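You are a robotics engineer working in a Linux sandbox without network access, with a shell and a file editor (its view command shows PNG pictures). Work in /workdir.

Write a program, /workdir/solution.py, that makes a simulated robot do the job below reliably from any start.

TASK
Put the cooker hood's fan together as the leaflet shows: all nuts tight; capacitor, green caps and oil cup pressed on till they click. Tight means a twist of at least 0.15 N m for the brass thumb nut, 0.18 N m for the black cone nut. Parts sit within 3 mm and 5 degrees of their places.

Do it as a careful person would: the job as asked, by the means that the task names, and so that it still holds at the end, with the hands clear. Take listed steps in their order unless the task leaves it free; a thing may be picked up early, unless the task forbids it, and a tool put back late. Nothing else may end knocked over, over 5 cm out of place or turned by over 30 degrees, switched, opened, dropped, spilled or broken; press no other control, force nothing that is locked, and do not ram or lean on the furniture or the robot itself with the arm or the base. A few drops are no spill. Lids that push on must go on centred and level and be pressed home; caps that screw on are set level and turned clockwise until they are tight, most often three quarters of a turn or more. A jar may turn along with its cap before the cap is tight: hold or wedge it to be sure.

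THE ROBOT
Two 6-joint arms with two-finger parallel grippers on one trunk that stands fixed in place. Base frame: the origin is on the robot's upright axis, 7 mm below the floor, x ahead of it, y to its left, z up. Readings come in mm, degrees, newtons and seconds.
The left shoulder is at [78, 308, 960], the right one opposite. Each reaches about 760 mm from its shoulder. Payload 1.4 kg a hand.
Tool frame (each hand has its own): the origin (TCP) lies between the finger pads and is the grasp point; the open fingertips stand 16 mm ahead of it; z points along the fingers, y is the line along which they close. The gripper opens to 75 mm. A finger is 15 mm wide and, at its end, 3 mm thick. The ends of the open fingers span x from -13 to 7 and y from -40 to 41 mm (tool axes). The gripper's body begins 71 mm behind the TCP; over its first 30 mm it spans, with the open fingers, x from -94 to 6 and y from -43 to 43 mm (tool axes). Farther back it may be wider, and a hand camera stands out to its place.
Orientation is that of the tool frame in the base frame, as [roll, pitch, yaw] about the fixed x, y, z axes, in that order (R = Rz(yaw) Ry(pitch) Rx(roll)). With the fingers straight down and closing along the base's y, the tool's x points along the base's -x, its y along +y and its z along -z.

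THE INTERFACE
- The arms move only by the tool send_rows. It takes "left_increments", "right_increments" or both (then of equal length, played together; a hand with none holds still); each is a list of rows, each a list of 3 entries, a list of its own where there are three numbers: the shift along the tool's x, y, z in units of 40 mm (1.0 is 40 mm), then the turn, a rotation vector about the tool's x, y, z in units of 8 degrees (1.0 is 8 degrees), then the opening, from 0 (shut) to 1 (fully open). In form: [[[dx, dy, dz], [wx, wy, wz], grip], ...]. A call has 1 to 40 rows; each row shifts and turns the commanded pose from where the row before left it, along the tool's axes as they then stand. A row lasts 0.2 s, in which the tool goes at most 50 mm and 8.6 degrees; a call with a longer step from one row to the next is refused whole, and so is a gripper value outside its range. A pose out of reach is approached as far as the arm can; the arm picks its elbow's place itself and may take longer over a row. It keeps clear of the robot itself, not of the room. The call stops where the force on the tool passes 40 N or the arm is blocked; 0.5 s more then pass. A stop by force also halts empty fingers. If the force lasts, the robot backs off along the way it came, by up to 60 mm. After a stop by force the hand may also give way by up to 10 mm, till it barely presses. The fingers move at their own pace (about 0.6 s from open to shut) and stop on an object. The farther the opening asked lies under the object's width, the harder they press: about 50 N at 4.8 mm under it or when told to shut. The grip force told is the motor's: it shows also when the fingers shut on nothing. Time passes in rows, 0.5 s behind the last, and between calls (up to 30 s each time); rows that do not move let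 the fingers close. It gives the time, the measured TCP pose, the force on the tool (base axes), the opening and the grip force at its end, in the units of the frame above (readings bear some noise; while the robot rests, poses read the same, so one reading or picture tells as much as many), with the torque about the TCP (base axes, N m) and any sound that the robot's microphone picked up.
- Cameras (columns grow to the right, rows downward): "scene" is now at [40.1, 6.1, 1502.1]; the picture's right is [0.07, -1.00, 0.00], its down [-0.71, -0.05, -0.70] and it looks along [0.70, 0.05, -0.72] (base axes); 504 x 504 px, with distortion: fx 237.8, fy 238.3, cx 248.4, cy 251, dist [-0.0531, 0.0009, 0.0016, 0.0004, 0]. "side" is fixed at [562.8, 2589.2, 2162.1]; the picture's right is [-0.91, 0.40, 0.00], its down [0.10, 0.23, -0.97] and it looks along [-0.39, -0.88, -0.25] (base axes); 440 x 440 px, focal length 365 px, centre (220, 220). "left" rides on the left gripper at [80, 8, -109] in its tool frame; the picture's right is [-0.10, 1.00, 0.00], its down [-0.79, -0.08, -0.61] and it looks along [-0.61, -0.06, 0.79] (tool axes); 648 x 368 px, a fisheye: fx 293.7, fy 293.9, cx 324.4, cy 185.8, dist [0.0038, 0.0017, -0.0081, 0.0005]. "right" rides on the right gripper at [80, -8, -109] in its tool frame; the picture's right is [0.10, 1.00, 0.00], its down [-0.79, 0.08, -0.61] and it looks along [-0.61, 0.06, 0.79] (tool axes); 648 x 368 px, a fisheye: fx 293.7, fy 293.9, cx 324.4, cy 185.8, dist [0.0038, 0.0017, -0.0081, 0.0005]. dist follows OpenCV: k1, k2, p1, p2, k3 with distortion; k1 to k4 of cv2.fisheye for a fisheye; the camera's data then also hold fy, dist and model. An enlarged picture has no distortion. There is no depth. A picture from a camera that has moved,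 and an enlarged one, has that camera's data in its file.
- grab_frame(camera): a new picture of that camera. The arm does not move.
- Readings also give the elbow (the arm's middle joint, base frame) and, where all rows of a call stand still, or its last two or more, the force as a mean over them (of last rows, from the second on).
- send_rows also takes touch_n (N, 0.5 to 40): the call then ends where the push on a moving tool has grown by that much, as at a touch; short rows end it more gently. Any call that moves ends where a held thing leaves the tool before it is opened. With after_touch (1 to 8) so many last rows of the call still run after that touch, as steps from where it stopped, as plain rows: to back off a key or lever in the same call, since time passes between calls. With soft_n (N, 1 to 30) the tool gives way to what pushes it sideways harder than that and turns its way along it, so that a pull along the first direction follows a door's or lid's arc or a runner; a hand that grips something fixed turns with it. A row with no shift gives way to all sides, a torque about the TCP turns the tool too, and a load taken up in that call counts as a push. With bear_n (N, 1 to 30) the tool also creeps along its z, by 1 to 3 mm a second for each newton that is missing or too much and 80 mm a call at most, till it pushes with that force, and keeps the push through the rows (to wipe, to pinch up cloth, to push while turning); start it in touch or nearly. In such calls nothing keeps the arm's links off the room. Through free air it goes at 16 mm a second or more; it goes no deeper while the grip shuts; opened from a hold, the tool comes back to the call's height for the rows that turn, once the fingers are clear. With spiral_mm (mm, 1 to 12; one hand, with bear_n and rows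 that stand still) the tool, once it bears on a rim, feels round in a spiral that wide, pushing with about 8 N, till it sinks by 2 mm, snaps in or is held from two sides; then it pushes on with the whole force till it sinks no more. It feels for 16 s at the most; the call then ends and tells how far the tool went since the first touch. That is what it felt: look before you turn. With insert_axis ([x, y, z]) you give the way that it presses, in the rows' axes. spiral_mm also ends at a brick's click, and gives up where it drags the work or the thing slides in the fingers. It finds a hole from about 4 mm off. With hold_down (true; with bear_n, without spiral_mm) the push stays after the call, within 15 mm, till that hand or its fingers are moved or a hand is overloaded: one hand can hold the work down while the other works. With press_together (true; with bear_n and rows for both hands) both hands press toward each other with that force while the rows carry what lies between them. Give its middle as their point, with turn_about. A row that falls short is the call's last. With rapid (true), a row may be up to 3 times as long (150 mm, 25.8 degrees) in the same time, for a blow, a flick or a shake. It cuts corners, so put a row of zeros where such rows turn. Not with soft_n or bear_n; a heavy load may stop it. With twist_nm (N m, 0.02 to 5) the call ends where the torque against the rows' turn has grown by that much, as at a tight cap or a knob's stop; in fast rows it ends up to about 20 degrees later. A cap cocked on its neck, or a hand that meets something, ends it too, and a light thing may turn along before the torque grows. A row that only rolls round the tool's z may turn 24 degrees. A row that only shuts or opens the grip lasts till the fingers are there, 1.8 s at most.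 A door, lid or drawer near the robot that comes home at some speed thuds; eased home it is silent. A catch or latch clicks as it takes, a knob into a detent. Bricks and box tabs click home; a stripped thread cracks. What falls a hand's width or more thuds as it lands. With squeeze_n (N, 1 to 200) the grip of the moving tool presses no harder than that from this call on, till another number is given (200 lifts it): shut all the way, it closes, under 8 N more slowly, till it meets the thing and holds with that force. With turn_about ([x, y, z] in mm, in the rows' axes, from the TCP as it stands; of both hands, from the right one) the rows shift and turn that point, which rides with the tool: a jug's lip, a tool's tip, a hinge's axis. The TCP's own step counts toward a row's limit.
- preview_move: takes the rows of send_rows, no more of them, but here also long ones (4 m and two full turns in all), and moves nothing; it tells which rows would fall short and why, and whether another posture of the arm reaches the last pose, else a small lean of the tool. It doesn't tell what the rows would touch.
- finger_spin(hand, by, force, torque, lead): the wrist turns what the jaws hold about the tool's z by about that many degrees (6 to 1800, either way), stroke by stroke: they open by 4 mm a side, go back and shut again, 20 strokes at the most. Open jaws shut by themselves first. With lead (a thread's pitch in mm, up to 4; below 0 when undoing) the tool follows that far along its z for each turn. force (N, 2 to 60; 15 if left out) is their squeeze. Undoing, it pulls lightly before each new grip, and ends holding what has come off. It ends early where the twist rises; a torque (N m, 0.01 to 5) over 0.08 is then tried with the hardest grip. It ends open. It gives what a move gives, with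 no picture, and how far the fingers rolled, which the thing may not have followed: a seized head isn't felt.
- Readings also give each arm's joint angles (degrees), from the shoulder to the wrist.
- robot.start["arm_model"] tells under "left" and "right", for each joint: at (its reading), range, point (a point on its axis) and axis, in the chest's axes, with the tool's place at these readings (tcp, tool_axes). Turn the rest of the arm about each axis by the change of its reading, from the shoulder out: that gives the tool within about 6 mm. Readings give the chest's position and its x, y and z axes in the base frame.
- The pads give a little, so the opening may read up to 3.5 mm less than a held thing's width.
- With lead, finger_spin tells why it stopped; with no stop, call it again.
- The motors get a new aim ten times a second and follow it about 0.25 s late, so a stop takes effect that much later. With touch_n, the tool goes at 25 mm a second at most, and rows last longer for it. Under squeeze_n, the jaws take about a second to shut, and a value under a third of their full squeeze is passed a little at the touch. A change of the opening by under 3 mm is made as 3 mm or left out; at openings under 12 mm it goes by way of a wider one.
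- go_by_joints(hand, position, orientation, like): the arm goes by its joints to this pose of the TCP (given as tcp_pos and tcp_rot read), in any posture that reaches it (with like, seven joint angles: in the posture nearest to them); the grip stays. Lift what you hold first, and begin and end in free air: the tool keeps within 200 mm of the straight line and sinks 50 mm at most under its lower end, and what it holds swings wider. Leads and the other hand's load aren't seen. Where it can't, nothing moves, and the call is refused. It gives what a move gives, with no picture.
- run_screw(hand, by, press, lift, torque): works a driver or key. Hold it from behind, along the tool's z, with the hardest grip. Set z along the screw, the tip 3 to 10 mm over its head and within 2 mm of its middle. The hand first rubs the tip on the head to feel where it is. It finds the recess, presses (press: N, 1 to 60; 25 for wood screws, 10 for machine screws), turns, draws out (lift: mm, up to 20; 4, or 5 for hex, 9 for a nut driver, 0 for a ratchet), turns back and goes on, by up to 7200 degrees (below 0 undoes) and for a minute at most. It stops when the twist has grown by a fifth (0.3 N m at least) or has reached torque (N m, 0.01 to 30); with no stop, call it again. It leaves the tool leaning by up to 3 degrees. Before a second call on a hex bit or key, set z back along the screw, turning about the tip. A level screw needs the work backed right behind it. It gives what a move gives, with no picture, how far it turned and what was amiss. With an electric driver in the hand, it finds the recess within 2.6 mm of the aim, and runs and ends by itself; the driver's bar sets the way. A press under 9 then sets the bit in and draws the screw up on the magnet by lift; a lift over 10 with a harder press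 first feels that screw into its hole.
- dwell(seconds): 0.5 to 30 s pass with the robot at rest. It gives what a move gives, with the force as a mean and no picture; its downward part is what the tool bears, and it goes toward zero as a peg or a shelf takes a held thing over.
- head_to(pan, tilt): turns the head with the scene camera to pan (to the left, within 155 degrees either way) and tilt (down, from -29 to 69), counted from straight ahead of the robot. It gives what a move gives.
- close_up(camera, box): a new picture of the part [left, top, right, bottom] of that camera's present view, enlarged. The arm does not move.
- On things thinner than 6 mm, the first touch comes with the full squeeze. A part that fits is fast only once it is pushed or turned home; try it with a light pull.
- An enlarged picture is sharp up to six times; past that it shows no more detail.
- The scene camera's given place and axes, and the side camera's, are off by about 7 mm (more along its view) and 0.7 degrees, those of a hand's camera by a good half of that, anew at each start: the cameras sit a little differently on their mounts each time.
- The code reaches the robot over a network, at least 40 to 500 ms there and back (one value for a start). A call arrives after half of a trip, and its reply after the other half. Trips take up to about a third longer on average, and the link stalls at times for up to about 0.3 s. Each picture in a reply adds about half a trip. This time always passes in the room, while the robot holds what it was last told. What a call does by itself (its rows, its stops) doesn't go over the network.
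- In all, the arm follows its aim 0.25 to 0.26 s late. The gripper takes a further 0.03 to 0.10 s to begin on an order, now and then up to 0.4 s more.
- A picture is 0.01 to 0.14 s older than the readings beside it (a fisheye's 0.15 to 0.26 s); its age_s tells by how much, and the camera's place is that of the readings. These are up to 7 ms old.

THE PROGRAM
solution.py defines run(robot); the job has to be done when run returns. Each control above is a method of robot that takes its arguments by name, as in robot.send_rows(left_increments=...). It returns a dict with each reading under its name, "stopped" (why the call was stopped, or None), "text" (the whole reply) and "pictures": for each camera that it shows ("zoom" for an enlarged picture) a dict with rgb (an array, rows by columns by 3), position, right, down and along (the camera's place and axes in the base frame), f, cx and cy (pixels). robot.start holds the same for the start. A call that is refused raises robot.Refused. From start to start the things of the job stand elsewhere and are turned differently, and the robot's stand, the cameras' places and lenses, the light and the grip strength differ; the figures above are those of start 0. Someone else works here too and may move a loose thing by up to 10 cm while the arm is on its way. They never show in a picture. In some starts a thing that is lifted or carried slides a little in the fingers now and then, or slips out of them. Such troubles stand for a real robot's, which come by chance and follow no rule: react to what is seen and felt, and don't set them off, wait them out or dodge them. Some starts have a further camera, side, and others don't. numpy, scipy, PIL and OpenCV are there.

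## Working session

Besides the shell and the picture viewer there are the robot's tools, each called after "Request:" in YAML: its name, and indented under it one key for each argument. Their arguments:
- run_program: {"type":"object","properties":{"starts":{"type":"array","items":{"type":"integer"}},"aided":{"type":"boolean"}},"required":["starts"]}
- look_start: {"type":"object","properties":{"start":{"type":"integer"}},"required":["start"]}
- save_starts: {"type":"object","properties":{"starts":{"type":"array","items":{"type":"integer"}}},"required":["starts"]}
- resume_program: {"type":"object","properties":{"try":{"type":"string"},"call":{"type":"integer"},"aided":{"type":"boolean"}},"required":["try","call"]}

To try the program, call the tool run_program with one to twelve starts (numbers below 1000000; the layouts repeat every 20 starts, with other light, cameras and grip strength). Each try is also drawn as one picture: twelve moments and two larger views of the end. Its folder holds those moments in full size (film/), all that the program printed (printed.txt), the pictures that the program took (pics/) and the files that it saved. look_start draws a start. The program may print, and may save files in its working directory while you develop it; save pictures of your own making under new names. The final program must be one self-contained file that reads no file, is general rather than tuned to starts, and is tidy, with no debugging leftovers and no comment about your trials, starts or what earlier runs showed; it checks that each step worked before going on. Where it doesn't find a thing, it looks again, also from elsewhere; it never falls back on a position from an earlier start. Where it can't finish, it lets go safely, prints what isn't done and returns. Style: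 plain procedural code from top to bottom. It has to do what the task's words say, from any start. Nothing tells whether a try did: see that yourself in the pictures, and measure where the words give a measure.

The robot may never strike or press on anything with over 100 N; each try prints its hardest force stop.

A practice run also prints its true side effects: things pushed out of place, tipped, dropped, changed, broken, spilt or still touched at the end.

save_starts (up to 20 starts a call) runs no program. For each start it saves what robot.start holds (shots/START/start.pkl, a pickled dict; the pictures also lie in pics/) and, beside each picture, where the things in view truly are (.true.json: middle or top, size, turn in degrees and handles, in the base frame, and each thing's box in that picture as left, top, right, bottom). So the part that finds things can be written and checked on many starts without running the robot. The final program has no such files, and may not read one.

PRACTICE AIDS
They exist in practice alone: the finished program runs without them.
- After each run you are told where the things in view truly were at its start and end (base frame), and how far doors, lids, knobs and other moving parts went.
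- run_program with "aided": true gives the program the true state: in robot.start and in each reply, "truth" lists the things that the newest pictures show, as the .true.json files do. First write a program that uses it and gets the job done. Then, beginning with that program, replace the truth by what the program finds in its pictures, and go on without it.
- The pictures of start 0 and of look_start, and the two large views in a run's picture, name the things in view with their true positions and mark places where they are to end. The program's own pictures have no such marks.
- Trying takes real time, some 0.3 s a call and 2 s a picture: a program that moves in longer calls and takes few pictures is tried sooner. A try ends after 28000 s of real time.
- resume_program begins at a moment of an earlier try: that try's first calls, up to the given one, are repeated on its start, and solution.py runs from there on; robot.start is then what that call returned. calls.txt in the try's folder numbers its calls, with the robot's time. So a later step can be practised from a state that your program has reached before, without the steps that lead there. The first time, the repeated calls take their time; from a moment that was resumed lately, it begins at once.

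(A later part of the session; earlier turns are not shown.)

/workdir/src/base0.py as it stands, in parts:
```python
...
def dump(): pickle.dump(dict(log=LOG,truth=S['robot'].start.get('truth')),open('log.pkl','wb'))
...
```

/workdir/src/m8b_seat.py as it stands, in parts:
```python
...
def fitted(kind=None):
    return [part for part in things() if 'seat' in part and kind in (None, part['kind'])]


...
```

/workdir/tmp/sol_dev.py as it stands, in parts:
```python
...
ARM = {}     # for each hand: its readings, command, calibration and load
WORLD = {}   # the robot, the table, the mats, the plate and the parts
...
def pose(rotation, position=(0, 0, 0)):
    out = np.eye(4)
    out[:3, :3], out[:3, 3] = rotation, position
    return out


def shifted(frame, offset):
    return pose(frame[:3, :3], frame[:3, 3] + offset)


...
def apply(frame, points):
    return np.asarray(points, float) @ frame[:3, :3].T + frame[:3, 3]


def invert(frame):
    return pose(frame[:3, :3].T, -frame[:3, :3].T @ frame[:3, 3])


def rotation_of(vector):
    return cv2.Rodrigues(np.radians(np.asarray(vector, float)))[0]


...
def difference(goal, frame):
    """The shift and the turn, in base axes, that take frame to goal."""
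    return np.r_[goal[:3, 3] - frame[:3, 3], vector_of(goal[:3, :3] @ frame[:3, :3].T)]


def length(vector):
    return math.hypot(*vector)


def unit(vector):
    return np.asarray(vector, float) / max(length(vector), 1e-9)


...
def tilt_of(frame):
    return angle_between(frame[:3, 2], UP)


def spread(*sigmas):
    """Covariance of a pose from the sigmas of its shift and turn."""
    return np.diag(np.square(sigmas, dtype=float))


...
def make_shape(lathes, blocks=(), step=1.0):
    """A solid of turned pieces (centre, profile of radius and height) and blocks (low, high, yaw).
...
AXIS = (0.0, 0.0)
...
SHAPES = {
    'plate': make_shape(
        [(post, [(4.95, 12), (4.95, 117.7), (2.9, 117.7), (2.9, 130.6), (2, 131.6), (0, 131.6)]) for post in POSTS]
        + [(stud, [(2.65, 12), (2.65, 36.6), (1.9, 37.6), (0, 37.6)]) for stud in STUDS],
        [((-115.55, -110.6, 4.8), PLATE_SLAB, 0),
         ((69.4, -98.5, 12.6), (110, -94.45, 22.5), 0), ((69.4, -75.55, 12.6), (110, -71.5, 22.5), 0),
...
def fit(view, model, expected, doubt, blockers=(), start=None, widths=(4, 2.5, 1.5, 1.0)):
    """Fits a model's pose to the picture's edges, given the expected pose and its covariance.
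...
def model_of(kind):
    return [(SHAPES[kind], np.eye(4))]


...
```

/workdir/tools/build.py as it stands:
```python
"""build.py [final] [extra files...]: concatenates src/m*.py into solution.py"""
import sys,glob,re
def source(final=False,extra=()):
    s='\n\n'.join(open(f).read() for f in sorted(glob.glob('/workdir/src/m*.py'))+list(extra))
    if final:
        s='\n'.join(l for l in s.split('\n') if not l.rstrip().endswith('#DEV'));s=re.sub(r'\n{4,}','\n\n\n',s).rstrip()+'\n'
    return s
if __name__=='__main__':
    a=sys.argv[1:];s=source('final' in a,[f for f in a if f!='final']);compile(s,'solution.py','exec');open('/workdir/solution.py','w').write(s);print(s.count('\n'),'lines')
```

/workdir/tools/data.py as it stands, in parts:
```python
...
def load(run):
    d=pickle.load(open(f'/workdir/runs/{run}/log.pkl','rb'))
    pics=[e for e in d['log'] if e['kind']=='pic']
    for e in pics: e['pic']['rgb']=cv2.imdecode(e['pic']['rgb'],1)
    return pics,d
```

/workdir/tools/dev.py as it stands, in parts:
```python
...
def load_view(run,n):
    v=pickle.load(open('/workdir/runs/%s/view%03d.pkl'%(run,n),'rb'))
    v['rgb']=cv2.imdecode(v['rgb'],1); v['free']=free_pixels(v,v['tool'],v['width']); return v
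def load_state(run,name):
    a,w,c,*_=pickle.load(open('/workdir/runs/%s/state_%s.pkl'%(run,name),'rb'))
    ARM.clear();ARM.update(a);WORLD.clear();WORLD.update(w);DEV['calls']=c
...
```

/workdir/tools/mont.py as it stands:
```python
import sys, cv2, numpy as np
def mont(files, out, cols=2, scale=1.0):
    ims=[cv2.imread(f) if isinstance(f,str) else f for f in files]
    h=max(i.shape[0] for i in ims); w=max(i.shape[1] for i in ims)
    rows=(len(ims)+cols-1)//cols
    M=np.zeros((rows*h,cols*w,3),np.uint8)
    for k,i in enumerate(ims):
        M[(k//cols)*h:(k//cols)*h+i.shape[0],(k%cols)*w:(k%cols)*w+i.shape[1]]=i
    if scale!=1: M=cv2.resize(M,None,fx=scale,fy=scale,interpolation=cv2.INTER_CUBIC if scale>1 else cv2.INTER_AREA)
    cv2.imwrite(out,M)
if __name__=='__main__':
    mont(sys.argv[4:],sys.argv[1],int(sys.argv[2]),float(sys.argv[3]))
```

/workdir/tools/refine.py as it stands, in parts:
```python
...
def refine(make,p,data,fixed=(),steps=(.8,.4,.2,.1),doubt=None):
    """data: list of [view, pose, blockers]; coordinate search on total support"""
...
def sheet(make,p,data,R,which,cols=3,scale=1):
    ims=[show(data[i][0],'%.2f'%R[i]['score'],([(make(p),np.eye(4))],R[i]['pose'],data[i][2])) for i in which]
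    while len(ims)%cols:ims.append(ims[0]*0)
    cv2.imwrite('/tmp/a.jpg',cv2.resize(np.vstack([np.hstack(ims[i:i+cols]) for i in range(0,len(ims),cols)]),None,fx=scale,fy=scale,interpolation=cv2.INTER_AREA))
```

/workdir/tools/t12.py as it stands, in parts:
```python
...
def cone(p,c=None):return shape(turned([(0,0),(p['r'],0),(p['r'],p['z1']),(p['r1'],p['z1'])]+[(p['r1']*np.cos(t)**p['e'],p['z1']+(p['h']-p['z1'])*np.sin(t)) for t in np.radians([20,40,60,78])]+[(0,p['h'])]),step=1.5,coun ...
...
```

```bash
cd /workdir && grep -n -E "SCREWED|STROKE|STATE|==== " runs/032_start0/log.txt | cut -c1-120; grep -E "TURN" runs/032_start0/log.txt | awk '{s=($0 ~ /torque grew/)?"S":"."; printf "%s", s} END{print ""}'; n=$(grep -n "==== STEP 8" runs/032_start0/log.txt | cut -d: -f1); tail -n +$n runs/032_start0/log.txt | grep -v -E " (assembly|nudge|residual) " | sed -E 's/ +/ /g' | cut -c1-170 | head -120
```

```text
1: 950    0 STROKE left 21 464 392
256:1515  238 SCREWED False
257:1515  238 STROKE left 21 432 312
431:1912  403 SCREWED False
432:1912  403 STROKE right 21 584 432
600:2326  571 SCREWED False
601:2326  571 STATE 7 cpu 15.67
602:2326  571 ==== STEP 8 spacer
613:2346  582 STATE held582 cpu 17.62
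639:2375  605 STATE 8 cpu 18.94
640:2375  605 ==== STEP 9 impeller
654:2397  618 STATE held618 cpu 20.43
689:2431  646 STATE 9 cpu 22.07
690:2431  646 ==== STEP 10 cone nut
699:2451  655 STATE held655 cpu 24.07
863:2615  786 STATE held786 cpu 31.75
1015:2762  904 STATE held904 cpu 39.45
1121:    note('==== STEP',i,todo[i][0]);mount(*todo[i]);save_state(str(i))
...............................SSSSSSSSSSSSSSSSSSSSSSSSSSSSSSSSSSSSSSS..................SSSSSSSSSSSSSSSSSSSSSSSS...............SSSSSSSSSSSSSSSSSS
2326 571 ==== STEP 8 spacer
2331 573 inspect spacer right 246 0.88 0.45 [ 2.3 -1.53 0.64]
2331 573 PLAN spacer (np.float64(17.04839034365804), 'right', (0, 24, 0), 135) {'left': np.float64(7.587820118622271), 'right': np.float64(13.431488945717646)} 17.32
2331 573 PICK right spacer (0, 24, 0) [ 431.06 -316.53 758.1 ]
2335 575 sight part 247 0.96 [-0.44 0.64 0.47 -0.02 0.05 0.77]
2340 578 sight part 248 0.88 [ 0.16 0.27 0.16 -0.01 0.01 0.08]
2341 579 at grasp [-0.29 -0.11 -0.62 -0.42 0.11 0.11]
2344 580 closed spacer 15.8 18
2344 581 load 249 0.91 [-0.53 0.26 -0.13 -0.07 -0.12 0.03]
2346 582 STATE held582 cpu 17.62
2350 585 load 251 0.89 [-0.07 0.06 0.07 -0.01 -0.05 0.01]
2353 587 load 252 0.89 [-0.03 0.01 0.06 -0.03 0.06 0.01]
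2360 593 load 253 0.86 [ 0.04 -0.01 -0.05 -0.02 0.02 0.01]
2360 593 lined up 0 1.74 [ 1.06 0.06 -3.6 0.46 -0.55 -0. ]
2362 596 load 254 0.84 [-0.05 0.01 0.06 -0.02 -0.03 0.01]
2362 596 lined up 1 0.41 [-0.27 -0.71 -4.07 0.27 -0.23 -0. ]
2365 598 load 255 0.9 [-0.05 -0.01 0.02 0.08 -0.23 -0.03]
2365 598 LANDED spacer 255 [ 0.72 0.66 11.51 1.12 -0.94 -0. ] [-1.1 -1.4 0.3]
2370 600 bear 5 [0.7 1.5 7.1] [ 2.03 0.82 39.35 0.28 0.03 -0. ] 15.8
2375 605 SEAT spacer 257 0.85 [ 0.38 -1.21 58.1 ] 0.23
2375 605 STATE 8 cpu 18.94
2375 605 ==== STEP 9 impeller
2380 607 inspect impeller right 258 0.74 0.2 [ 1.54 -1.27 2.79]
2380 607 PLAN impeller (np.float64(25.11081040341734), 'right', (30, 30, 0), 90) {'left': np.float64(0.2718506974839241), 'right': np.float64(6.1060018104508895)} 20.13
2380 607 PICK right impeller (30, 30, 0) [ 628.8 -144.42 757.25]
2384 609 sight part 259 0.76 [ 1.04 0.48 0.24 0.05 0.04 -0.72]
2387 611 sight part 260 0.82 [-0.2 1.39 0.06 -0.09 0. 3.52]
2392 615 at grasp [ 0.3 -1.79 1.3 -0.77 -0.02 2.72]
2394 616 closed impeller 22.4 24
2394 617 load 261 0.81 [-0.89 0.29 -0.09 0.3 -0.19 -0.17]
2397 618 weight 1.02 [ 0.04 -0.43 -0.8 -0.12 -0.01 -0.07] [ 0. -0.4 -0.23 -0.43 -0.01 -0.01]
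2397 618 STATE held618 cpu 20.43
2401 621 load 263 0.8 [ 0.97 0.04 -0.27 -0.09 -0.66 0.05]
2404 623 load 264 0.79 [ 0.02 0. -0.01 0. 0.01 -0. ]
2411 629 load 265 0.77 [ 0.01 -0. 0.01 0.02 0.01 -0.01]
2411 629 lined up 0 0.56 [-0.98 -0.15 -3.34 -0.33 0.46 0. ]
2417 635 load 266 0.79 [ 0. -0. -0. 0.01 0.01 -0.01]
2417 635 lined up 1 0.74 [ 0.22 -0.6 -3.1 -0.52 0.18 0. ]
2419 637 load 267 0.78 [ 0. -0. 0. 0. -0. -0.]
2419 637 lined up 2 0.64 [ 0.14 -0.5 -3.09 -0.49 0.24 0. ]
2422 639 load 268 0.78 [-0.01 0. -0.01 0.01 -0.01 -0.01]
2422 639 LANDED impeller 268 [ 0.74 0.09 9.39 0.12 -0.48 0. ] [-1.6 -0.9 -1. ]
2427 641 bear 5 [-0.3 1.5 5. ] [ 2.04 -0.12 27.82 -0.15 -0.03 0. ] 21.7
2431 646 SEAT impeller 270 0.75 [-0.02 -1.02 69.9 ] 0.16
2431 646 STATE 9 cpu 22.07
2431 646 ==== STEP 10 cone nut
2437 648 inspect cone nut right 271 0.58 25.74 [ 0.49 -1.61 3.62]
2437 648 PLAN cone nut (np.float64(14.223185499730103), 'right', (180, 24, 0), -60) {'left': np.float64(0.2766340430932211), 'right': np.float64(6.1046492663466205)} 23.6
2437 648 PICK right cone nut (180, 24, 0) [ 430.08 -421.22 756.05]
2443 650 sight part 272 0.61 [ 2.41 -0.25 0.79 -0.2 -2.55 -1.73]
2446 652 sight part 273 0.62 [ 0.54 -0.36 0.06 0.09 -0.18 -0.06]
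2446 652 at grasp [ 0.19 -0.1 0.09 0.19 -0.33 -0.42]
2448 653 closed cone nut 25.9 27.5
2448 654 load 274 0.62 [-0.03 0.22 -0.21 -0.2 0.28 0.09]
2451 655 STATE held655 cpu 24.07
2458 658 load 276 0.65 [ 0.03 -0.09 -0.17 0.16 -0.27 -0.07]
2461 660 load 277 0.67 [-0.01 0.04 -0.02 -0.03 -0.03 0.01]
2467 666 load 278 0.64 [-0.01 -0.02 0.02 0.08 0.03 -0.04]
2467 666 lined up 0 0.33 [-0.43 -0.58 -1.9 -0.06 -0.04 0. ]
2470 668 load 279 0.67 [-0.2 -0.12 0.18 0.21 -0.62 -0.09]
2470 668 LANDED cone nut 279 [ 1.06 1.14 0.33 0.21 0.15 -0. ] [-2.1 -1.1 3.6]
2472 670 load 280 0.65 [-0.08 -0.02 0.05 0.09 -0.05 -0.04]
2472 671 load 281 0.66 [-0.03 -0.01 0.03 -0. -0.02 -0. ]
2477 675 load 282 0.66 [ 0.03 -0. -0.01 0.02 0.04 -0.01]
2477 675 lined up 0 0.22 [-0.63 -0.37 -2.52 -0.01 0.52 -0. ]
2480 677 load 283 0.59 [ 1.05 -0.15 1.54 0.68 3.4 -0.34]
2480 677 LANDED cone nut 283 [ 0.71 1.33 0.63 3.02 -2.06 -0.01] [-4.2 -4.8 3.2]
2482 679 load 284 0.57 [ 0.02 -0.12 0.14 0.42 0.17 -0.21]
2485 681 load 285 0.58 [ 0.41 -0.16 -0.42 0.33 0.38 -0.17]
2491 687 load 286 0.6 [-0.03 -0.18 0.14 0.41 1.95 -0.22]
2491 687 lined up 0 1.79 [ 1.2 1.58 -0.68 3.06 -1.95 -0.01]
2498 693 load 287 0.63 [-0.12 0.16 0.43 -0.45 1.16 0.28]
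2498 693 lined up 1 1.87 [ 1.44 1.32 -0.87 3.19 -3.04 -0.01]
2501 696 load 288 0.68 [-0.07 0.14 0.02 -0.21 -0.11 0.12]
2501 696 lined up 2 0.54 [-0.49 -0.53 -3.54 2.5 -2.57 -0.01]
2504 698 load 289 0.67 [-0.01 0.05 -0. -0.16 0.16 0.1 ]
2504 698 LANDED cone nut 289 [ 0.01 -0.17 -0.61 2.67 -3.05 -0. ] [-2.8 -1.4 3.5]
2506 700 load 290 0.6 [ 0.11 0.19 1.08 -0.79 -1.2 0.45]
2508 702 load 291 0.62 [-0.01 0.17 0.25 -0.53 -0.03 0.3 ]
2515 708 load 292 0.62 [-0.12 0.16 0.08 -0.28 -0.11 0.16]
2515 708 lined up 0 1.47 [-2.01 -2.33 -4.07 -0.71 -0.33 0. ]
2522 714 load 293 0.62 [ 0.03 0.02 -0. -0.05 0.04 0.03]
2522 714 lined up 1 1.24 [-2.28 -0.83 -3.78 -0.36 -0.28 0. ]
2528 720 load 294 0.63 [-0.05 0.01 0. -0.06 -0.12 0.03]
2528 720 lined up 2 0.69 [-0.76 -1.72 -3.61 -0.71 -0.6 0.01]
2530 722 load 295 0.65 [-0.04 0.03 0.05 -0.04 -0.02 0.02]
2530 722 lined up 3 0.76 [-0.27 -1.25 -3.31 -0.67 -0.75 0.01]
2532 724 load 296 0.63 [-0.11 0.11 0.1 -0.13 -0.13 0.07]
2532 724 LANDED cone nut 296 [ 0.09 -1.02 -0.78 -0.66 -0.94 0.01] [-1.8 -2.9 2.5]
2535 726 load 297 0.65 [ 0.16 -0.05 -0.08 0.04 0.29 -0.02]
2537 728 load 298 0.65 [-0.06 -0.01 0.05 0.03 -0.07 -0.02]
2544 734 load 299 0.64 [ 0.02 -0.04 -0.05 0.08 -0.03 -0.05]
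2544 734 lined up 0 0.74 [ 1.05 -0.78 -3.37 0.26 0.21 -0. ]
2547 737 load 300 0.62 [ 0.08 -0.03 -0.11 -0. -0. 0. ]
2547 737 lined up 1 1.45 [-0.26 0.9 -3.5 0.68 0.6 -0. ]
2549 739 load 301 0.63 [ 0.06 -0.03 -0.03 0.03 0.1 -0.02]
2549 739 lined up 2 0.48 [ 0.93 -0.4 -3.42 0.38 0.2 -0. ]
2552 741 load 302 0.64 [ 0.84 0.11 -0.26 -0.21 3.66 0.13]
2552 741 LANDED cone nut 302 [ 1.86 1.52 0.92 2.79 -3.16 -0. ] [-0.8 -2.8 3.2]
2554 743 load 303 0.64 [ 0.13 -0.02 -0.08 0.03 0.19 -0.02]
2557 745 load 304 0.65 [ 0.08 -0.01 -0.25 -0.11 -0.21 0.07]
2563 751 load 305 0.66 [ 0.1 -0.02 0.08 0.17 0.73 -0.12]
2563 751 lined up 0 1.0 [-1. 1.29 -2.31 1.01 -0.48 -0. ]
2570 757 load 306 0.67 [-0.05 -0.02 0.1 0.01 -0.06 -0. ]
2570 757 lined up 1 1.46 [-0.98 -1.07 -2.84 0.42 -0.46 -0. ]
2575 762 load 307 0.65 [-0.01 0.01 0.05 -0. 0.06 0. ]
2575 762 lined up 2 0.57 [-1.08 -0.11 -2.66 0.69 -0.47 -0. ]
2578 764 load 308 0.66 [ 0.03 -0.01 -0.04 0.02 0.05 -0.01]
2578 764 LANDED cone nut 308 [-0.81 0.13 -0.92 0.86 -0.63 -0. ] [-3. -0.3 3.5]
2581 765 SET DOWN right [ 466.64 -261.9 756.96] 0.0
2585 767 load 309 0.64 [ 0.16 -0.13 -0.27 0.29 -0.01 -0.19]
2597 774 inspect cone nut right 310 0.68 2.38 [ 1.93 -0.74 -0.94]
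2597 774 PLAN cone nut (np.float64(9.121658926708925), 'right', (0, 24, 0), 120) {'left': np.float64(0.2791645980605996), 'right': np.float64(6.105319424716786)} 31.26
2597 774 PICK right cone nut (0, 24, 0) [ 462.74 -265.57 758.61]
2601 776 sight part 311 0.59 [-1.18 -0.83 0.64 -1.59 2.04 1.44]
2609 782 sight part 312 0.6 [-0.66 0.85 0.06 -0.13 0.58 0.64]
2610 783 at grasp [ 0.21 0.22 0.25 -0.78 0.66 0.72]
2613 784 closed cone nut 25.6 27.5
2613 785 load 313 0.7 [-1.25 0.03 -0.08 0.08 -4.9 -0.04]
2615 786 STATE held786 cpu 31.75
```

```bash
cd /workdir && grep -E "LANDED cone" runs/032_start0/log.txt | sed -E 's/ +/ /g' | cut -c1-140; cd runs/032_start0; python3 ../../tools/mont.py /workdir/tmp/m.jpg 3 0.75 v270.jpg v276.jpg v278.jpg v279.jpg v283.jpg v289.jpg
```

```text
2470 668 LANDED cone nut 279 [ 1.06 1.14 0.33 0.21 0.15 -0. ] [-2.1 -1.1 3.6]
2480 677 LANDED cone nut 283 [ 0.71 1.33 0.63 3.02 -2.06 -0.01] [-4.2 -4.8 3.2]
2504 698 LANDED cone nut 289 [ 0.01 -0.17 -0.61 2.67 -3.05 -0. ] [-2.8 -1.4 3.5]
2532 724 LANDED cone nut 296 [ 0.09 -1.02 -0.78 -0.66 -0.94 0.01] [-1.8 -2.9 2.5]
2552 741 LANDED cone nut 302 [ 1.86 1.52 0.92 2.79 -3.16 -0. ] [-0.8 -2.8 3.2]
2578 764 LANDED cone nut 308 [-0.81 0.13 -0.92 0.86 -0.63 -0. ] [-3. -0.3 3.5]
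2652 817 LANDED cone nut 321 [ 0.43 -0.93 -1.39 -0.41 0.83 -0. ] [0.2 0.6 3.5]
2662 826 LANDED cone nut 325 [ 1.56 1.71 0.09 -0.2 1.04 -0.01] [-1.4 -1.3 2.4]
2676 839 LANDED cone nut 330 [ 1.46 1.81 0.17 0.05 0.63 -0. ] [-3. -2.4 3.4]
2691 852 LANDED cone nut 335 [ 1.36 1.38 0.22 0.08 0.31 -0. ] [-6.8 -6.2 3. ]
2703 863 LANDED cone nut 340 [ 1.41 1.32 0.23 -0.05 0.27 -0. ] [-1.3 -2. 3.4]
2720 879 LANDED cone nut 346 [ 1.48 1.04 0.07 -0.66 1.78 -0.01] [ 1.5 -0.5 5. ]
2793 931 LANDED cone nut 359 [ 1.51 1.36 0.34 0.25 0.53 -0. ] [-1. -1.7 1.4]
2823 958 LANDED cone nut 366 [ 1.59 1.46 0.23 0.27 0.61 -0. ] [1.5 0.6 3.8]
```

View /workdir/tmp/m.jpg

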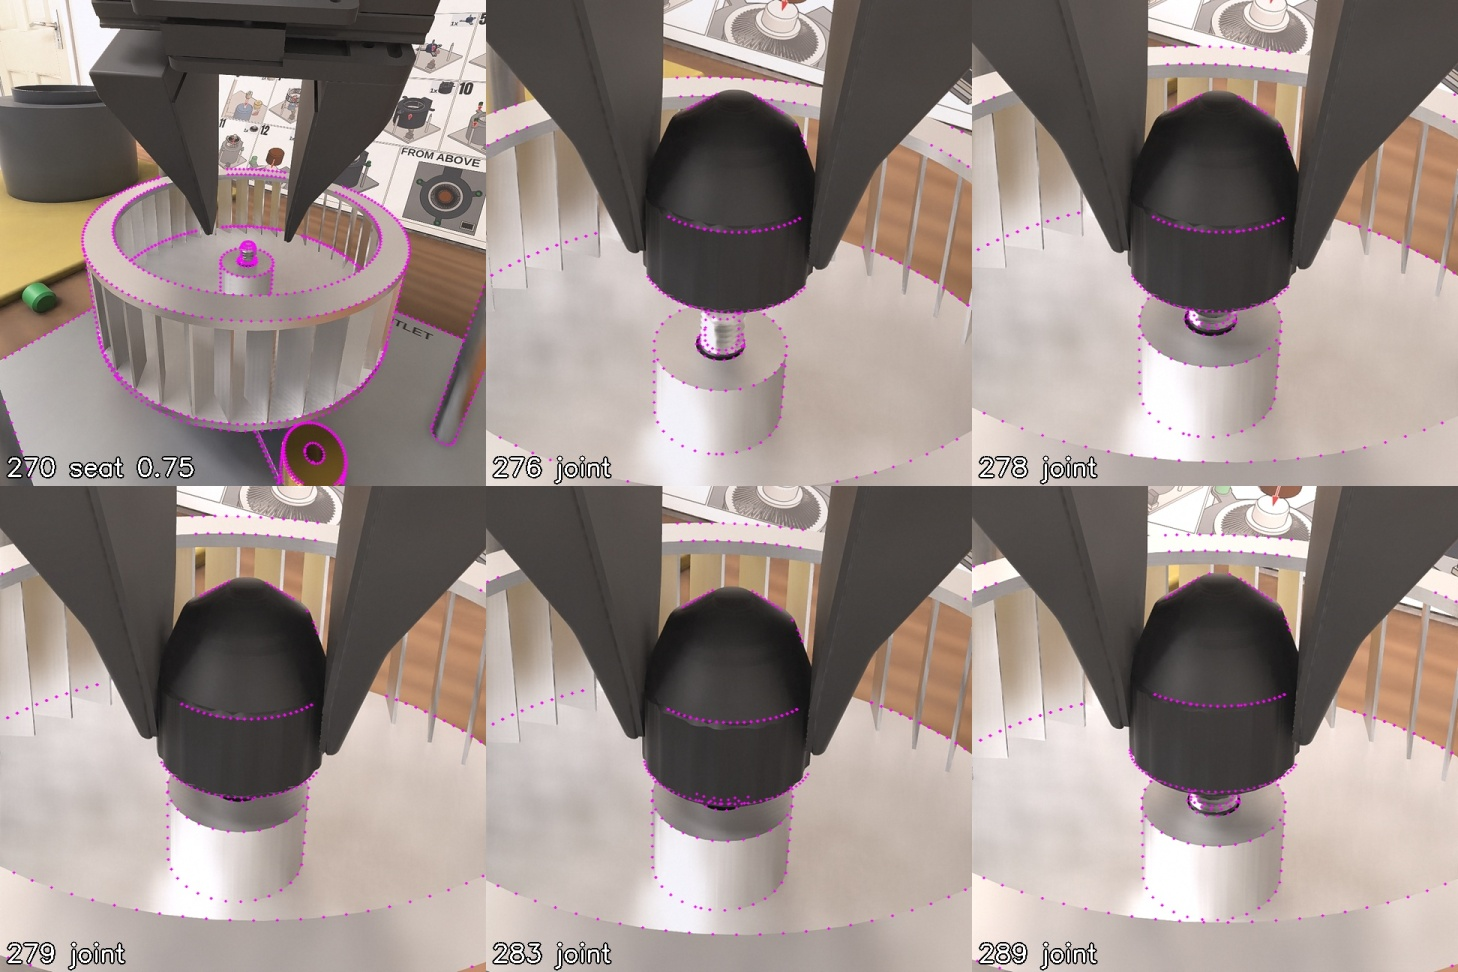

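```bash
cd /workdir && cat tools/refine.py tools/u15.py tools/dev.py; ls runs/032_start0 | grep state
```

```text
from dev import *
def refine(make,p,data,fixed=(),steps=(.8,.4,.2,.1),doubt=None):
    """data: list of [view, pose, blockers]; coordinate search on total support"""
    doubt=spread(.7,.7,.7,2,2,2) if doubt is None else doubt
    p=np.array(p,float)
    def fits(p,w=(2.5,1.5,1)):
        m=[(make(p),np.eye(4))];return [fit(v,m,f,doubt,bl,f,w) for v,f,bl in data]
    def total(p):return sum(r['support'] for r in fits(p))
    for step in steps:
        for d,r in zip(data,fits(p,(7,4,2.5,1.5,1))):d[1]=r['pose']
        best=total(p)
        for i in range(len(p)):
            if i in fixed:continue
            for sg in (1,-1):
                moved=False
                while True:
                    q=p.copy();q[i]+=sg*step;t=total(q)
                    if t<=best:break
                    p,best,moved=q,t,True
                if moved:break
        print(p,round(best),np.round([r['score'] for r in fits(p)],2),flush=True)
    return p,fits(p)
def sheet(make,p,data,R,which,cols=3,scale=1):
    ims=[show(data[i][0],'%.2f'%R[i]['score'],([(make(p),np.eye(4))],R[i]['pose'],data[i][2])) for i in which]
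    while len(ims)%cols:ims.append(ims[0]*0)
    cv2.imwrite('/tmp/a.jpg',cv2.resize(np.vstack([np.hstack(ims[i:i+cols]) for i in range(0,len(ims),cols)]),None,fx=scale,fy=scale,interpolation=cv2.INTER_AREA))
from refine import *
load_state('026_start0','9')
part=[p for p in WORLD['parts'] if p['kind']=='cone nut'][0]
def make(p):
    rb,zb,rk,zk,rc,r1,z1,r2,z2=p
    return make_shape([(AXIS,[(0,14),(4,14),(4,0),(rb,0),(rb,zb),(rk,zb),(rk,zk),(rc,zk),(r1,z1),(r2,z2),(0,30)])])
p=[12,2,13.8,15.5,13,8,26,2,29.8]
SHAPES['cone nut']=make(p)
v=load_view('026_start0',234);f=locate(v,'cone nut',middle_of(part),5,[]);print(f['score'],f['pose'][:3,3],tilt_of(f['pose']))
data=[]
for n in range(234,245):
    v=load_view('026_start0',n);r=fit(v,model_of('cone nut'),f['pose'],spread(2,2,2,3,3,3),widths=(9,7,4,2.5,1.5,1));print(n,round(r['score'],2),r['pose'][:3,3],tilt_of(r['pose']))
    data.append([v,r['pose'],[]])
p,R=refine(make,p,data,fixed=(2,))
for r in R:print(r['pose'][:3,3],r['pose'][:3,2])
sheet(make,p,data,R,(0,1,9))
"""from dev import *  -> all of the program's modules + helpers to load runs"""
import sys,os,glob,pickle,json
sys.path.insert(0,'/workdir/tools')
from build import source
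from mont import mont
open('/workdir/tmp/sol_dev.py','w').write(source())
exec(compile(source(),'/workdir/tmp/sol_dev.py','exec'),globals())
DEV['save']=False; DEV['log']=sys.stdout
def load_view(run,n):
    v=pickle.load(open('/workdir/runs/%s/view%03d.pkl'%(run,n),'rb'))
    v['rgb']=cv2.imdecode(v['rgb'],1); v['free']=free_pixels(v,v['tool'],v['width']); return v
def load_state(run,name):
    a,w,c,*_=pickle.load(open('/workdir/runs/%s/state_%s.pkl'%(run,name),'rb'))
    ARM.clear();ARM.update(a);WORLD.clear();WORLD.update(w);DEV['calls']=c
def recalibrated(v):
    v['tool']=tool_at(v['hand'],v['q']);v['camera']=v['tool']@camera_mount(v['hand'],ARM[v['hand']]['calibration']);v['free']=free_pixels(v,v['tool'],v['width']);return v
NAMES={'fan back plate':'plate','fan motor':'motor','rubber mount':'rubber mount','white shaft spacer':'spacer','fan impeller':'impeller','fan housing':'housing','grease guard':'grease guard','brass thumb nut':'thumb nut','black cone nut':'cone nut','green push cap':'green cap','black capacitor':'capacitor','brown oil cup':'oil cup'}
def truth(s):
    """true things of start s in the program's own frame: kind, centre, tilt, size"""
    L={}
    for f in glob.glob('/workdir/shots/%d/pics/*.true.json'%s):
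        for t in json.load(open(f))['things']:L[t['name'],tuple(t['centre'])]=t
    p=[t for t in L.values() if t['name']=='fan back plate'][0]
    G=WORLD['plate']['pose']@invert(pose(rot_z(p['yaw']),[*p['centre'][:2],p['foot_top_z'][0]]))
    return [(NAMES.get(t['name'],t['name']),apply(G,t['centre']),t['tilt'],t['size']) for t in L.values()]
state_7.pkl
state_8.pkl
state_9.pkl
state_held582.pkl
state_held618.pkl
state_held655.pkl
state_held786.pkl
state_held904.pkl
```

```bash
cd /workdir/tools && cat > u20.py <<'E'
from refine import *
load_state('032_start0','held655')
hand='right';hold0=ARM[hand]['hold'];P0=WORLD['plate']['pose']
parts=[p for p in fitted()];model=model_of('plate')+[(SHAPES[p['kind']],p['seat']) for p in parts]
imp=fitted('impeller')[0]
def make(p):
    rb,zb,rk,zk,rc,r1,z1,r2,z2,r3,z3=p
    return make_shape([(AXIS,[(0,14),(4,14),(4,0),(rb,zb),(rk,zk)]),(AXIS,[(rc,zk),(r1,z1),(r1-.8,z1+1.1),(r2,z2),(r3,z3),(0,z3)])])
p=[14.05,.3,14.05,15.2,13.9,10.4,24,3.2,29.7,2.2,30.1]
data=[]
for n in (279,283,325,330,335,340,359,366):
    v=load_view('032_start0',n)
    f=fit(v,model_of('cone nut'),v['tool']@hold0,spread(2,2,2,4,4,4),widths=(9,7,4,2.5,1.5,1))
    bl=[(SHAPES['cone nut'],f['pose'])]
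    g=fit(v,model_of('impeller'),P0@imp['seat'],spread(3,3,3,.5,.5,.1),bl,widths=(9,7,4,2.5,1.5,1))
    e=apply(invert(g['pose']),f['pose'][:3,3]);c=apply(invert(g['pose']),v['camera'][:3,3])
    print(n,round(f['score'],2),round(g['score'],2),e,c,tilt_of(invert(g['pose'])@f['pose']))
    t=e[:2]@unit(c[:2])/length(c[:2]);ray=v['camera'][:3,3]-f['pose'][:3,3]
    data.append([v,shifted(f['pose'],-t*ray),[]]);print('   scale',1+t,'z',e[2]-t*ray[2])
pickle.dump([(d[0]['n'],d[1]) for d in data],open('/tmp/cone.pkl','wb'))
D0=[d[1] for d in data]
def refine_fixed(make,p,data,doubt,steps=(.4,.2,.1,.05),fixed=()):
    p=np.array(p,float)
    def fits(p,w=(4,2.5,1.5,1)):
        m=[(make(p),np.eye(4))];return [fit(v,m,f,doubt(v,f),bl,f,w) for v,f,bl in data]
    total=lambda p:sum(r['support'] for r in fits(p))
    for step in steps:
        best=total(p)
        for i in range(len(p)):
            if i in fixed:continue
            for sg in (1,-1):
                moved=False
                while True:
                    q=p.copy();q[i]+=sg*step;t=total(q)
                    if t<=best:break
                    p,best,moved=q,t,True
                if moved:break
        print(p,round(best),np.round([r['score'] for r in fits(p)],2),flush=True)
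    return p,fits(p)
def doubt(v,f):
    d=spread(.3,.3,.3,1,1,1);r=unit(v['camera'][:3,3]-f[:3,3]);d[:3,:3]-=np.outer(r,r)*.0899;return d
p,R=refine_fixed(make,p,data[::2],doubt) if 0 else refine_fixed(make,p,data,doubt)
m=[(make(p),np.eye(4))]
for (v,f,_) in data:
    r=fit(v,m,f,spread(2,2,2,4,4,4),[],f,(7,4,2.5,1.5,1));print(difference(r['pose'],f),r['score'])
sheet(make,p,data,R,(0,3,6))
E
time python3 u20.py
```

```text
279 0.68 0.66 [-0.94 -1.17 26.63] [-102.67  -70.57  114.58] 0.49770232147125415
   scale 1.0115829441679234 z 25.605316068900205
283 0.66 0.69 [-0.43 -0.86 26.71] [-102.08  -70.5   116.33] 0.987271580854022
   scale 1.0067502988482777 z 26.09875469382365
325 0.64 0.67 [-1.67 -1.54 26.88] [-97.28 -71.14 126.23] 0.7476314657492199
   scale 1.0187396886787365 z 25.007603985184364
330 0.67 0.67 [-1.57 -1.71 26.86] [-97.08 -71.02 126.53] 0.5041839125945367
   scale 1.0189530520988883 z 24.95283365284411
335 0.58 0.66 [-2.99 -0.9  26.67] [-96.93 -71.05 125.76] 5.752028232598914
   scale 1.0244773300162309 z 24.22172288994887
340 0.56 0.67 [-1.84 -2.32 26.42] [-96.71 -71.04 126.3 ] 5.075591768665022
   scale 1.0238377163419554 z 24.026170096965757
359 0.62 0.65 [-1.89 -1.   26.74] [-98.78 -67.26 124.62] 0.9262325494546483
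   scale 1.0178279132573507 z 24.980316197558256
366 0.67 0.68 [-1.65 -1.27 26.73] [-99.75 -68.1  124.1 ] 0.24687740466188532
   scale 1.0171914576168393 z 25.045372818324854
[13.65 -0.1  14.05 15.2  13.9  10.4  24.    3.2  29.7   2.6  29.7 ] 2550 [0.6  0.57 0.63 0.61 0.62 0.64 0.64 0.65]
[13.65 -0.1  13.85 15.   13.9  10.2  24.    3.2  29.7   2.6  29.7 ] 2568 [0.61 0.58 0.63 0.62 0.57 0.64 0.65 0.67]
[13.55 -0.2  13.85 15.1  13.9  10.3  23.9   3.2  29.7   2.6  29.7 ] 2612 [0.63 0.59 0.62 0.61 0.63 0.65 0.64 0.66]
[13.55 -0.2  13.85 15.1  13.9  10.3  23.9   3.2  29.7   2.6  29.7 ] 2612 [0.63 0.59 0.62 0.61 0.63 0.65 0.64 0.66]
[ 0.82  1.05 -0.16  1.55 -0.74 -0.03] 0.67264662071338
[ 1.02  1.1  -0.39  1.28 -0.84  0.01] 0.6645597890577695
[ 0.39  1.04 -0.76  1.59  2.82 -0.03] 0.5603227568832959
[-0.13  0.35  0.39  1.46  0.72 -0.3 ] 0.5538572678190122
[ 1.02 -0.18  0.43 -0.1  -2.78  0.68] 0.5653518475547006
[-0.29  0.84  1.59  5.87 -3.14 -0.1 ] 0.6563605869348992
[ 0.57  0.86 -0.61  1.23  1.81 -0.2 ] 0.5593482251434085
[ 0.14  0.46 -0.28 -0.55  2.02 -0.4 ] 0.5820898802671245
real	0m6.678s
user	0m6.465s
sys	0m0.148s
```

```bash
cd /workdir/tools && cat > u21.py <<'E'
from dev import *
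load_state('032_start0','held655')
ims=[]
for n in (272,325,311):
    v=load_view('032_start0',n);im=v['rgb'][::-1,::-1,::-1]
    im=(255*(im/255.)**.5).astype(np.uint8);ims.append(im)
cv2.imwrite('/tmp/a.jpg',np.hstack(ims))
E
python3 u21.py
```

```text
(no output)
```

View /tmp/a.jpg

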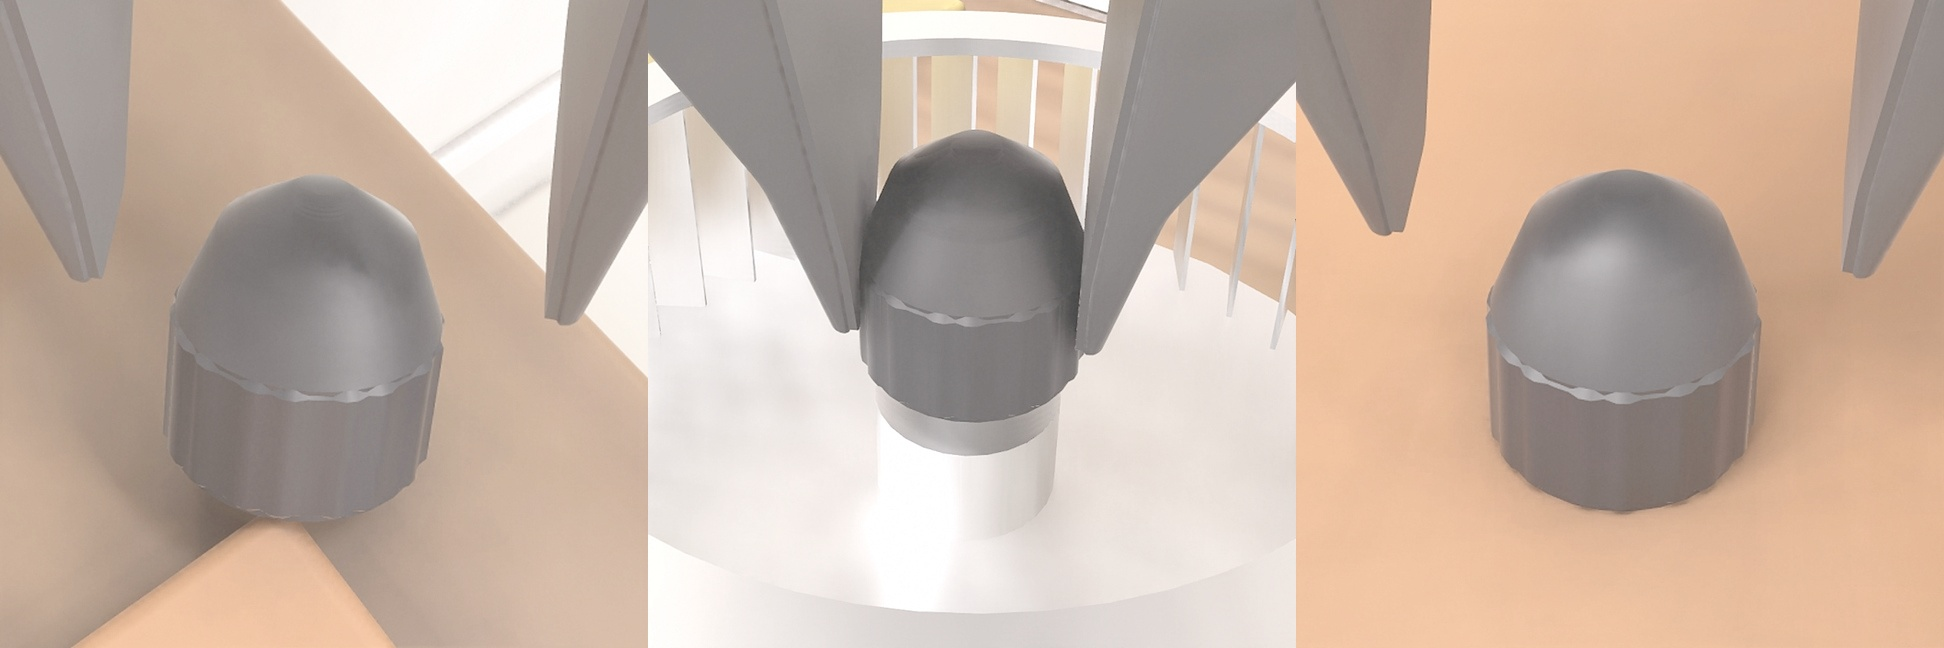

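```bash
cd /workdir/tools && grep -E "sight part|inspect cone" ../runs/032_start0/log.txt | tail -9 | cut -c1-60; cat > u22.py <<'E'
from refine import *
load_state('032_start0','held655');hold0=ARM['right']['hold']
def make(p):
    rb,zb,rk,zk,rc,zc,r1,z1,r2,z2=p
    return make_shape([(AXIS,[(0,14),(4,14),(4,0),(rb,zb),(rk,3),(rk,zk)]),(AXIS,[(rc-.05,zk),(rc,zc),(r1+.2,z1-.5),(r1-.4,z1+.3),(r2+.5,z2-.3),(r2-.5,z2),(0,z2)])])
p=[13.7,0.2,13.9,14.5,13.5,16,10,24.5,2.5,30]
SHAPES['cone nut']=make(p)
data=[]
for n,c in ((272,(432.5,-421.5,757)),(273,(433,-421.8,757)),(311,(461.5,-266.4,759)),(312,(461,-265.5,759))):
    v=load_view('032_start0',n);r=fit(v,model_of('cone nut'),pose(np.eye(3),c),spread(2,2,2,1,1,1),widths=(9,7,4,2.5,1.5,1));print(n,round(r['score'],2),r['pose'][:3,3],tilt_of(r['pose']));data.append([v,r['pose'],[]])
for n,f in pickle.load(open('/tmp/cone.pkl','rb'))[0:8:2]:data.append([load_view('032_start0',n),pose(np.eye(3),f[:3,3]),[]])
p,R=refine(make,p,data,fixed=(2,),steps=(.4,.2,.1,.05),doubt=spread(.7,.7,.7,.3,.3,.3))
for r in R:print(r['pose'][:3,3],r['pose'][:3,2])
sheet(make,p,data,R,(0,2,5))
for n,f in pickle.load(open('/tmp/cone.pkl','rb')):
    r=fit(load_view('032_start0',n),[(make(p),np.eye(4))],pose(np.eye(3),f[:3,3]),spread(2,2,2,3,3,3),widths=(9,7,4,2.5,1.5,1));print(n,round(r['score'],2),difference(r['pose'],pose(np.eye(3),f[:3,3])))
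E
python3 u22.py
```

```text
2437  648 inspect cone nut right 271 0.58 25.74 [ 0.49 -1.61
2443  650 sight part 272 0.61 [ 2.41 -0.25  0.79 -0.2  -2.55
2446  652 sight part 273 0.62 [ 0.54 -0.36  0.06  0.09 -0.18
2597  774 inspect cone nut right 310 0.68 2.38 [ 1.93 -0.74 
2601  776 sight part 311 0.59 [-1.18 -0.83  0.64 -1.59  2.04
2609  782 sight part 312 0.6 [-0.66  0.85  0.06 -0.13  0.58 
2739  889 inspect cone nut right 348 0.66 2.45 [ 0.91 -0.05 
2743  891 sight part 349 0.6 [-0.97 -0.31  0.12 -0.49  1.95 
2752  897 sight part 350 0.58 [-0.43 -0.11  0.2   0.09  0.72
272 0.27 [ 429.57 -424.83  754.01] 0.9706333940601436
273 0.27 [ 429.98 -425.51  754.83] 1.8096545493961558
311 0.54 [ 463.41 -265.9   758.24] 2.136012990386192
312 0.6 [ 463.25 -265.04  758.52] 0.9532407183900883
[14.1  0.2 13.9 14.5 13.9 14.4 10.  24.1  2.1 30. ] 2918 [0.28 0.3  0.51 0.61 0.63 0.64 0.63 0.66]
[14.1 -0.2 13.9 14.5 13.9 14.4 10.2 23.9  2.3 30. ] 3108 [0.3  0.32 0.58 0.58 0.63 0.66 0.65 0.67]
[14.1 -0.2 13.9 14.5 13.9 14.5 10.2 24.   2.4 29.9] 3237 [0.32 0.33 0.6  0.58 0.64 0.68 0.66 0.68]
[14.1  -0.3  13.9  14.55 13.85 14.5  10.2  24.    2.35 29.9 ] 3260 [0.31 0.33 0.64 0.57 0.65 0.67 0.66 0.67]
[ 429.27 -425.48  753.98] [-0.03  0.01  1.  ]
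[ 429.57 -426.28  754.68] [-0.04  0.01  1.  ]
[ 465.14 -265.59  757.25] [0.05 0.   1.  ]
[ 463.33 -265.15  758.81] [0.01 0.02 1.  ]
[469.08  46.5  842.48] [-0.02 -0.    1.  ]
[468.45  47.51 843.13] [-0.03 -0.02  1.  ]
[468.72  47.55 843.23] [-0.02 -0.01  1.  ]
[469.18  47.4  843.29] [-0.02 -0.01  1.  ]
279 0.61 [ 1.15  0.11 -0.32 -4.48  1.18  0.18]
283 0.61 [ 1.73  1.17 -1.13 -2.53  1.7   0.24]
325 0.57 [-0.09  0.99  0.03  0.74  3.06  0.47]
330 0.55 [ 0.73  1.54 -0.42  1.99  2.06  0.01]
335 0.66 [ 1.86  0.1   1.19  1.02 -1.04 -0.  ]
340 0.66 [ 0.51  1.48  1.44  1.2  -1.11 -0.  ]
359 0.67 [ 1.02  0.61  0.5   1.17 -1.24 -0.03]
366 0.55 [ 0.56  1.48 -0.11  2.28  2.17  0.  ]
```

```bash
cd /workdir/tools && cat > u22.py <<'E'
from refine import *
load_state('032_start0','held655');hold0=ARM['right']['hold']
def make(p):
    rb,zb,rk,zk,rc,zc,r1,z1,r2,z2=p
    return make_shape([(AXIS,[(0,14),(4,14),(4,0),(rb,zb),(rk,3),(rk,zk)]),(AXIS,[(0,zk),(rc-2,zk),(rc-.3,zk-.2),(rc,zk),(rc,zk+.3),(rc-.1,zc),(r1+.2,z1-.5),(r1-.4,z1+.3),(r2+.5,z2-.3),(r2-.5,z2),(0,z2)][3:])])
p=[13.9,0.2,13.9,14.5,13.6,15.5,10.2,24.2,2.5,30]
SHAPES['cone nut']=make(p)
data=[]
for n,c in ((271,(430,-421,757)),(272,(432.5,-421.5,757)),(273,(433,-421.8,757)),(310,(462.7,-265.6,758.6)),(311,(461.5,-266.4,759)),(312,(461,-265.5,759)),(348,(462,-265,759)),(349,(462,-265,759)),(350,(462,-265,759))):
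    v=load_view('032_start0',n);best=None
    for k in range(25):
        g=pose(rotation_of(np.r_[np.random.randn(2)*2,0]),c+np.random.randn(3)*(2,2,.7))
        r=fit(v,model_of('cone nut'),g,spread(4,4,2,2,2,1),widths=(12,9,7,4,2.5,1.5,1))
        if best is None or r['score']>best['score']:best=r
    r=best;print(n,round(r['score'],2),r['pose'][:3,3],r['pose'][:3,2])
    if r['score']>.5:data.append([v,r['pose'],[]])
p,R=refine(make,p,data,fixed=(2,),steps=(.4,.2,.1,.05),doubt=spread(.7,.7,.7,1,1,1))
for r in R:print(r['pose'][:3,3],r['pose'][:3,2])
sheet(make,p,data,R,(0,2,4))
for n,f in pickle.load(open('/tmp/cone.pkl','rb')):
    v=load_view('032_start0',n)
    rs=[fit(v,[(make(p),np.eye(4))],pose(rotation_of(np.r_[np.random.randn(2)*2,0]),f[:3,3]),spread(2,2,2,3,3,3),widths=(9,7,4,2.5,1.5,1)) for k in range(12)];r=max(rs,key=lambda r:r['score']);print(n,round(r['score'],2),difference(r['pose'],pose(np.eye(3),f[:3,3])),np.round([r['score'] for r in rs],2))
E
python3 u22.py
```

```text
271 0.56 [ 431.89 -422.97  754.16] [-0.24 -0.34  0.91]
272 0.3 [ 430.3  -424.34  755.43] [-0.09 -0.04  1.  ]
273 0.34 [ 429.66 -425.94  754.7 ] [-0.07 -0.05  1.  ]
310 0.65 [ 463.66 -265.4   757.36] [ 0.05 -0.    1.  ]
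311 0.61 [ 462.91 -266.17  758.19] [0.09 0.02 1.  ]
312 0.62 [ 463.82 -264.84  758.36] [ 0.01 -0.    1.  ]
348 0.67 [ 464.4  -267.4   758.19] [0.05 0.03 1.  ]
349 0.61 [ 464.83 -267.74  757.56] [0.08 0.01 1.  ]
350 0.64 [ 465.24 -267.68  758.45] [0.   0.01 1.  ]
[13.9 -0.2 13.9 15.3 13.6 15.5 10.2 24.2  2.5 30. ] 5303 [0.61 0.63 0.56 0.6  0.62 0.59 0.58]
[13.9  0.  13.9 15.5 13.8 15.5 10.4 24.2  3.1 30. ] 5918 [0.62 0.67 0.65 0.62 0.64 0.66 0.58]
[14.  -0.1 13.9 15.5 13.9 15.5 10.4 24.2  3.1 30. ] 6090 [0.63 0.67 0.63 0.63 0.67 0.68 0.6 ]
[14.   -0.15 13.9  15.55 13.9  15.5  10.4  24.35  3.05 30.  ] 6141 [0.64 0.67 0.64 0.63 0.67 0.68 0.61]
[ 435.2  -424.72  752.07] [-0.31 -0.34  0.89]
[ 465.45 -265.08  755.29] [ 0.01 -0.01  1.  ]
[ 466.   -265.47  756.37] [ 0.01 -0.    1.  ]
[ 465.66 -264.48  756.84] [ 0.02 -0.    1.  ]
[ 466.63 -266.14  755.56] [-0.    0.01  1.  ]
[ 467.2  -267.39  756.09] [0.01 0.   1.  ]
[ 467.25 -267.29  756.85] [ 0.01 -0.    1.  ]
279 0.64 [ 2.03  1.89 -1.39 -0.84  0.58  0.01] [0.63 0.63 0.63 0.63 0.63 0.62 0.63 0.62 0.62 0.64 0.63 0.64]
283 0.62 [ 2.44  2.14 -1.81 -0.19 -0.23 -0.03] [0.59 0.62 0.62 0.62 0.59 0.61 0.6  0.59 0.62 0.62 0.59 0.62]
325 0.55 [ 1.47  1.95 -1.06  3.48 -0.09 -0.02] [0.54 0.54 0.54 0.54 0.54 0.54 0.54 0.55 0.54 0.54 0.54 0.54]
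330 0.55 [ 1.49  2.11 -1.2   3.41  0.47  0.  ] [0.55 0.54 0.55 0.53 0.55 0.55 0.54 0.55 0.55 0.55 0.54 0.55]
335 0.59 [ 2.34  0.74 -0.15  0.48  0.54 -0.07] [0.54 0.59 0.52 0.58 0.53 0.54 0.54 0.51 0.53 0.53 0.55 0.54]
340 0.61 [ 0.99  1.88  1.02  2.46 -3.11 -0.  ] [0.57 0.61 0.61 0.61 0.57 0.6  0.57 0.52 0.54 0.58 0.61 0.61]
359 0.57 [ 1.68  1.71 -0.78  3.66 -0.22  0.08] [0.57 0.57 0.56 0.56 0.56 0.55 0.55 0.57 0.56 0.56 0.56 0.57]
366 0.56 [ 1.66  2.26 -1.24  3.62  0.58 -0.03] [0.56 0.56 0.56 0.56 0.56 0.55 0.56 0.56 0.55 0.56 0.56 0.56]
```

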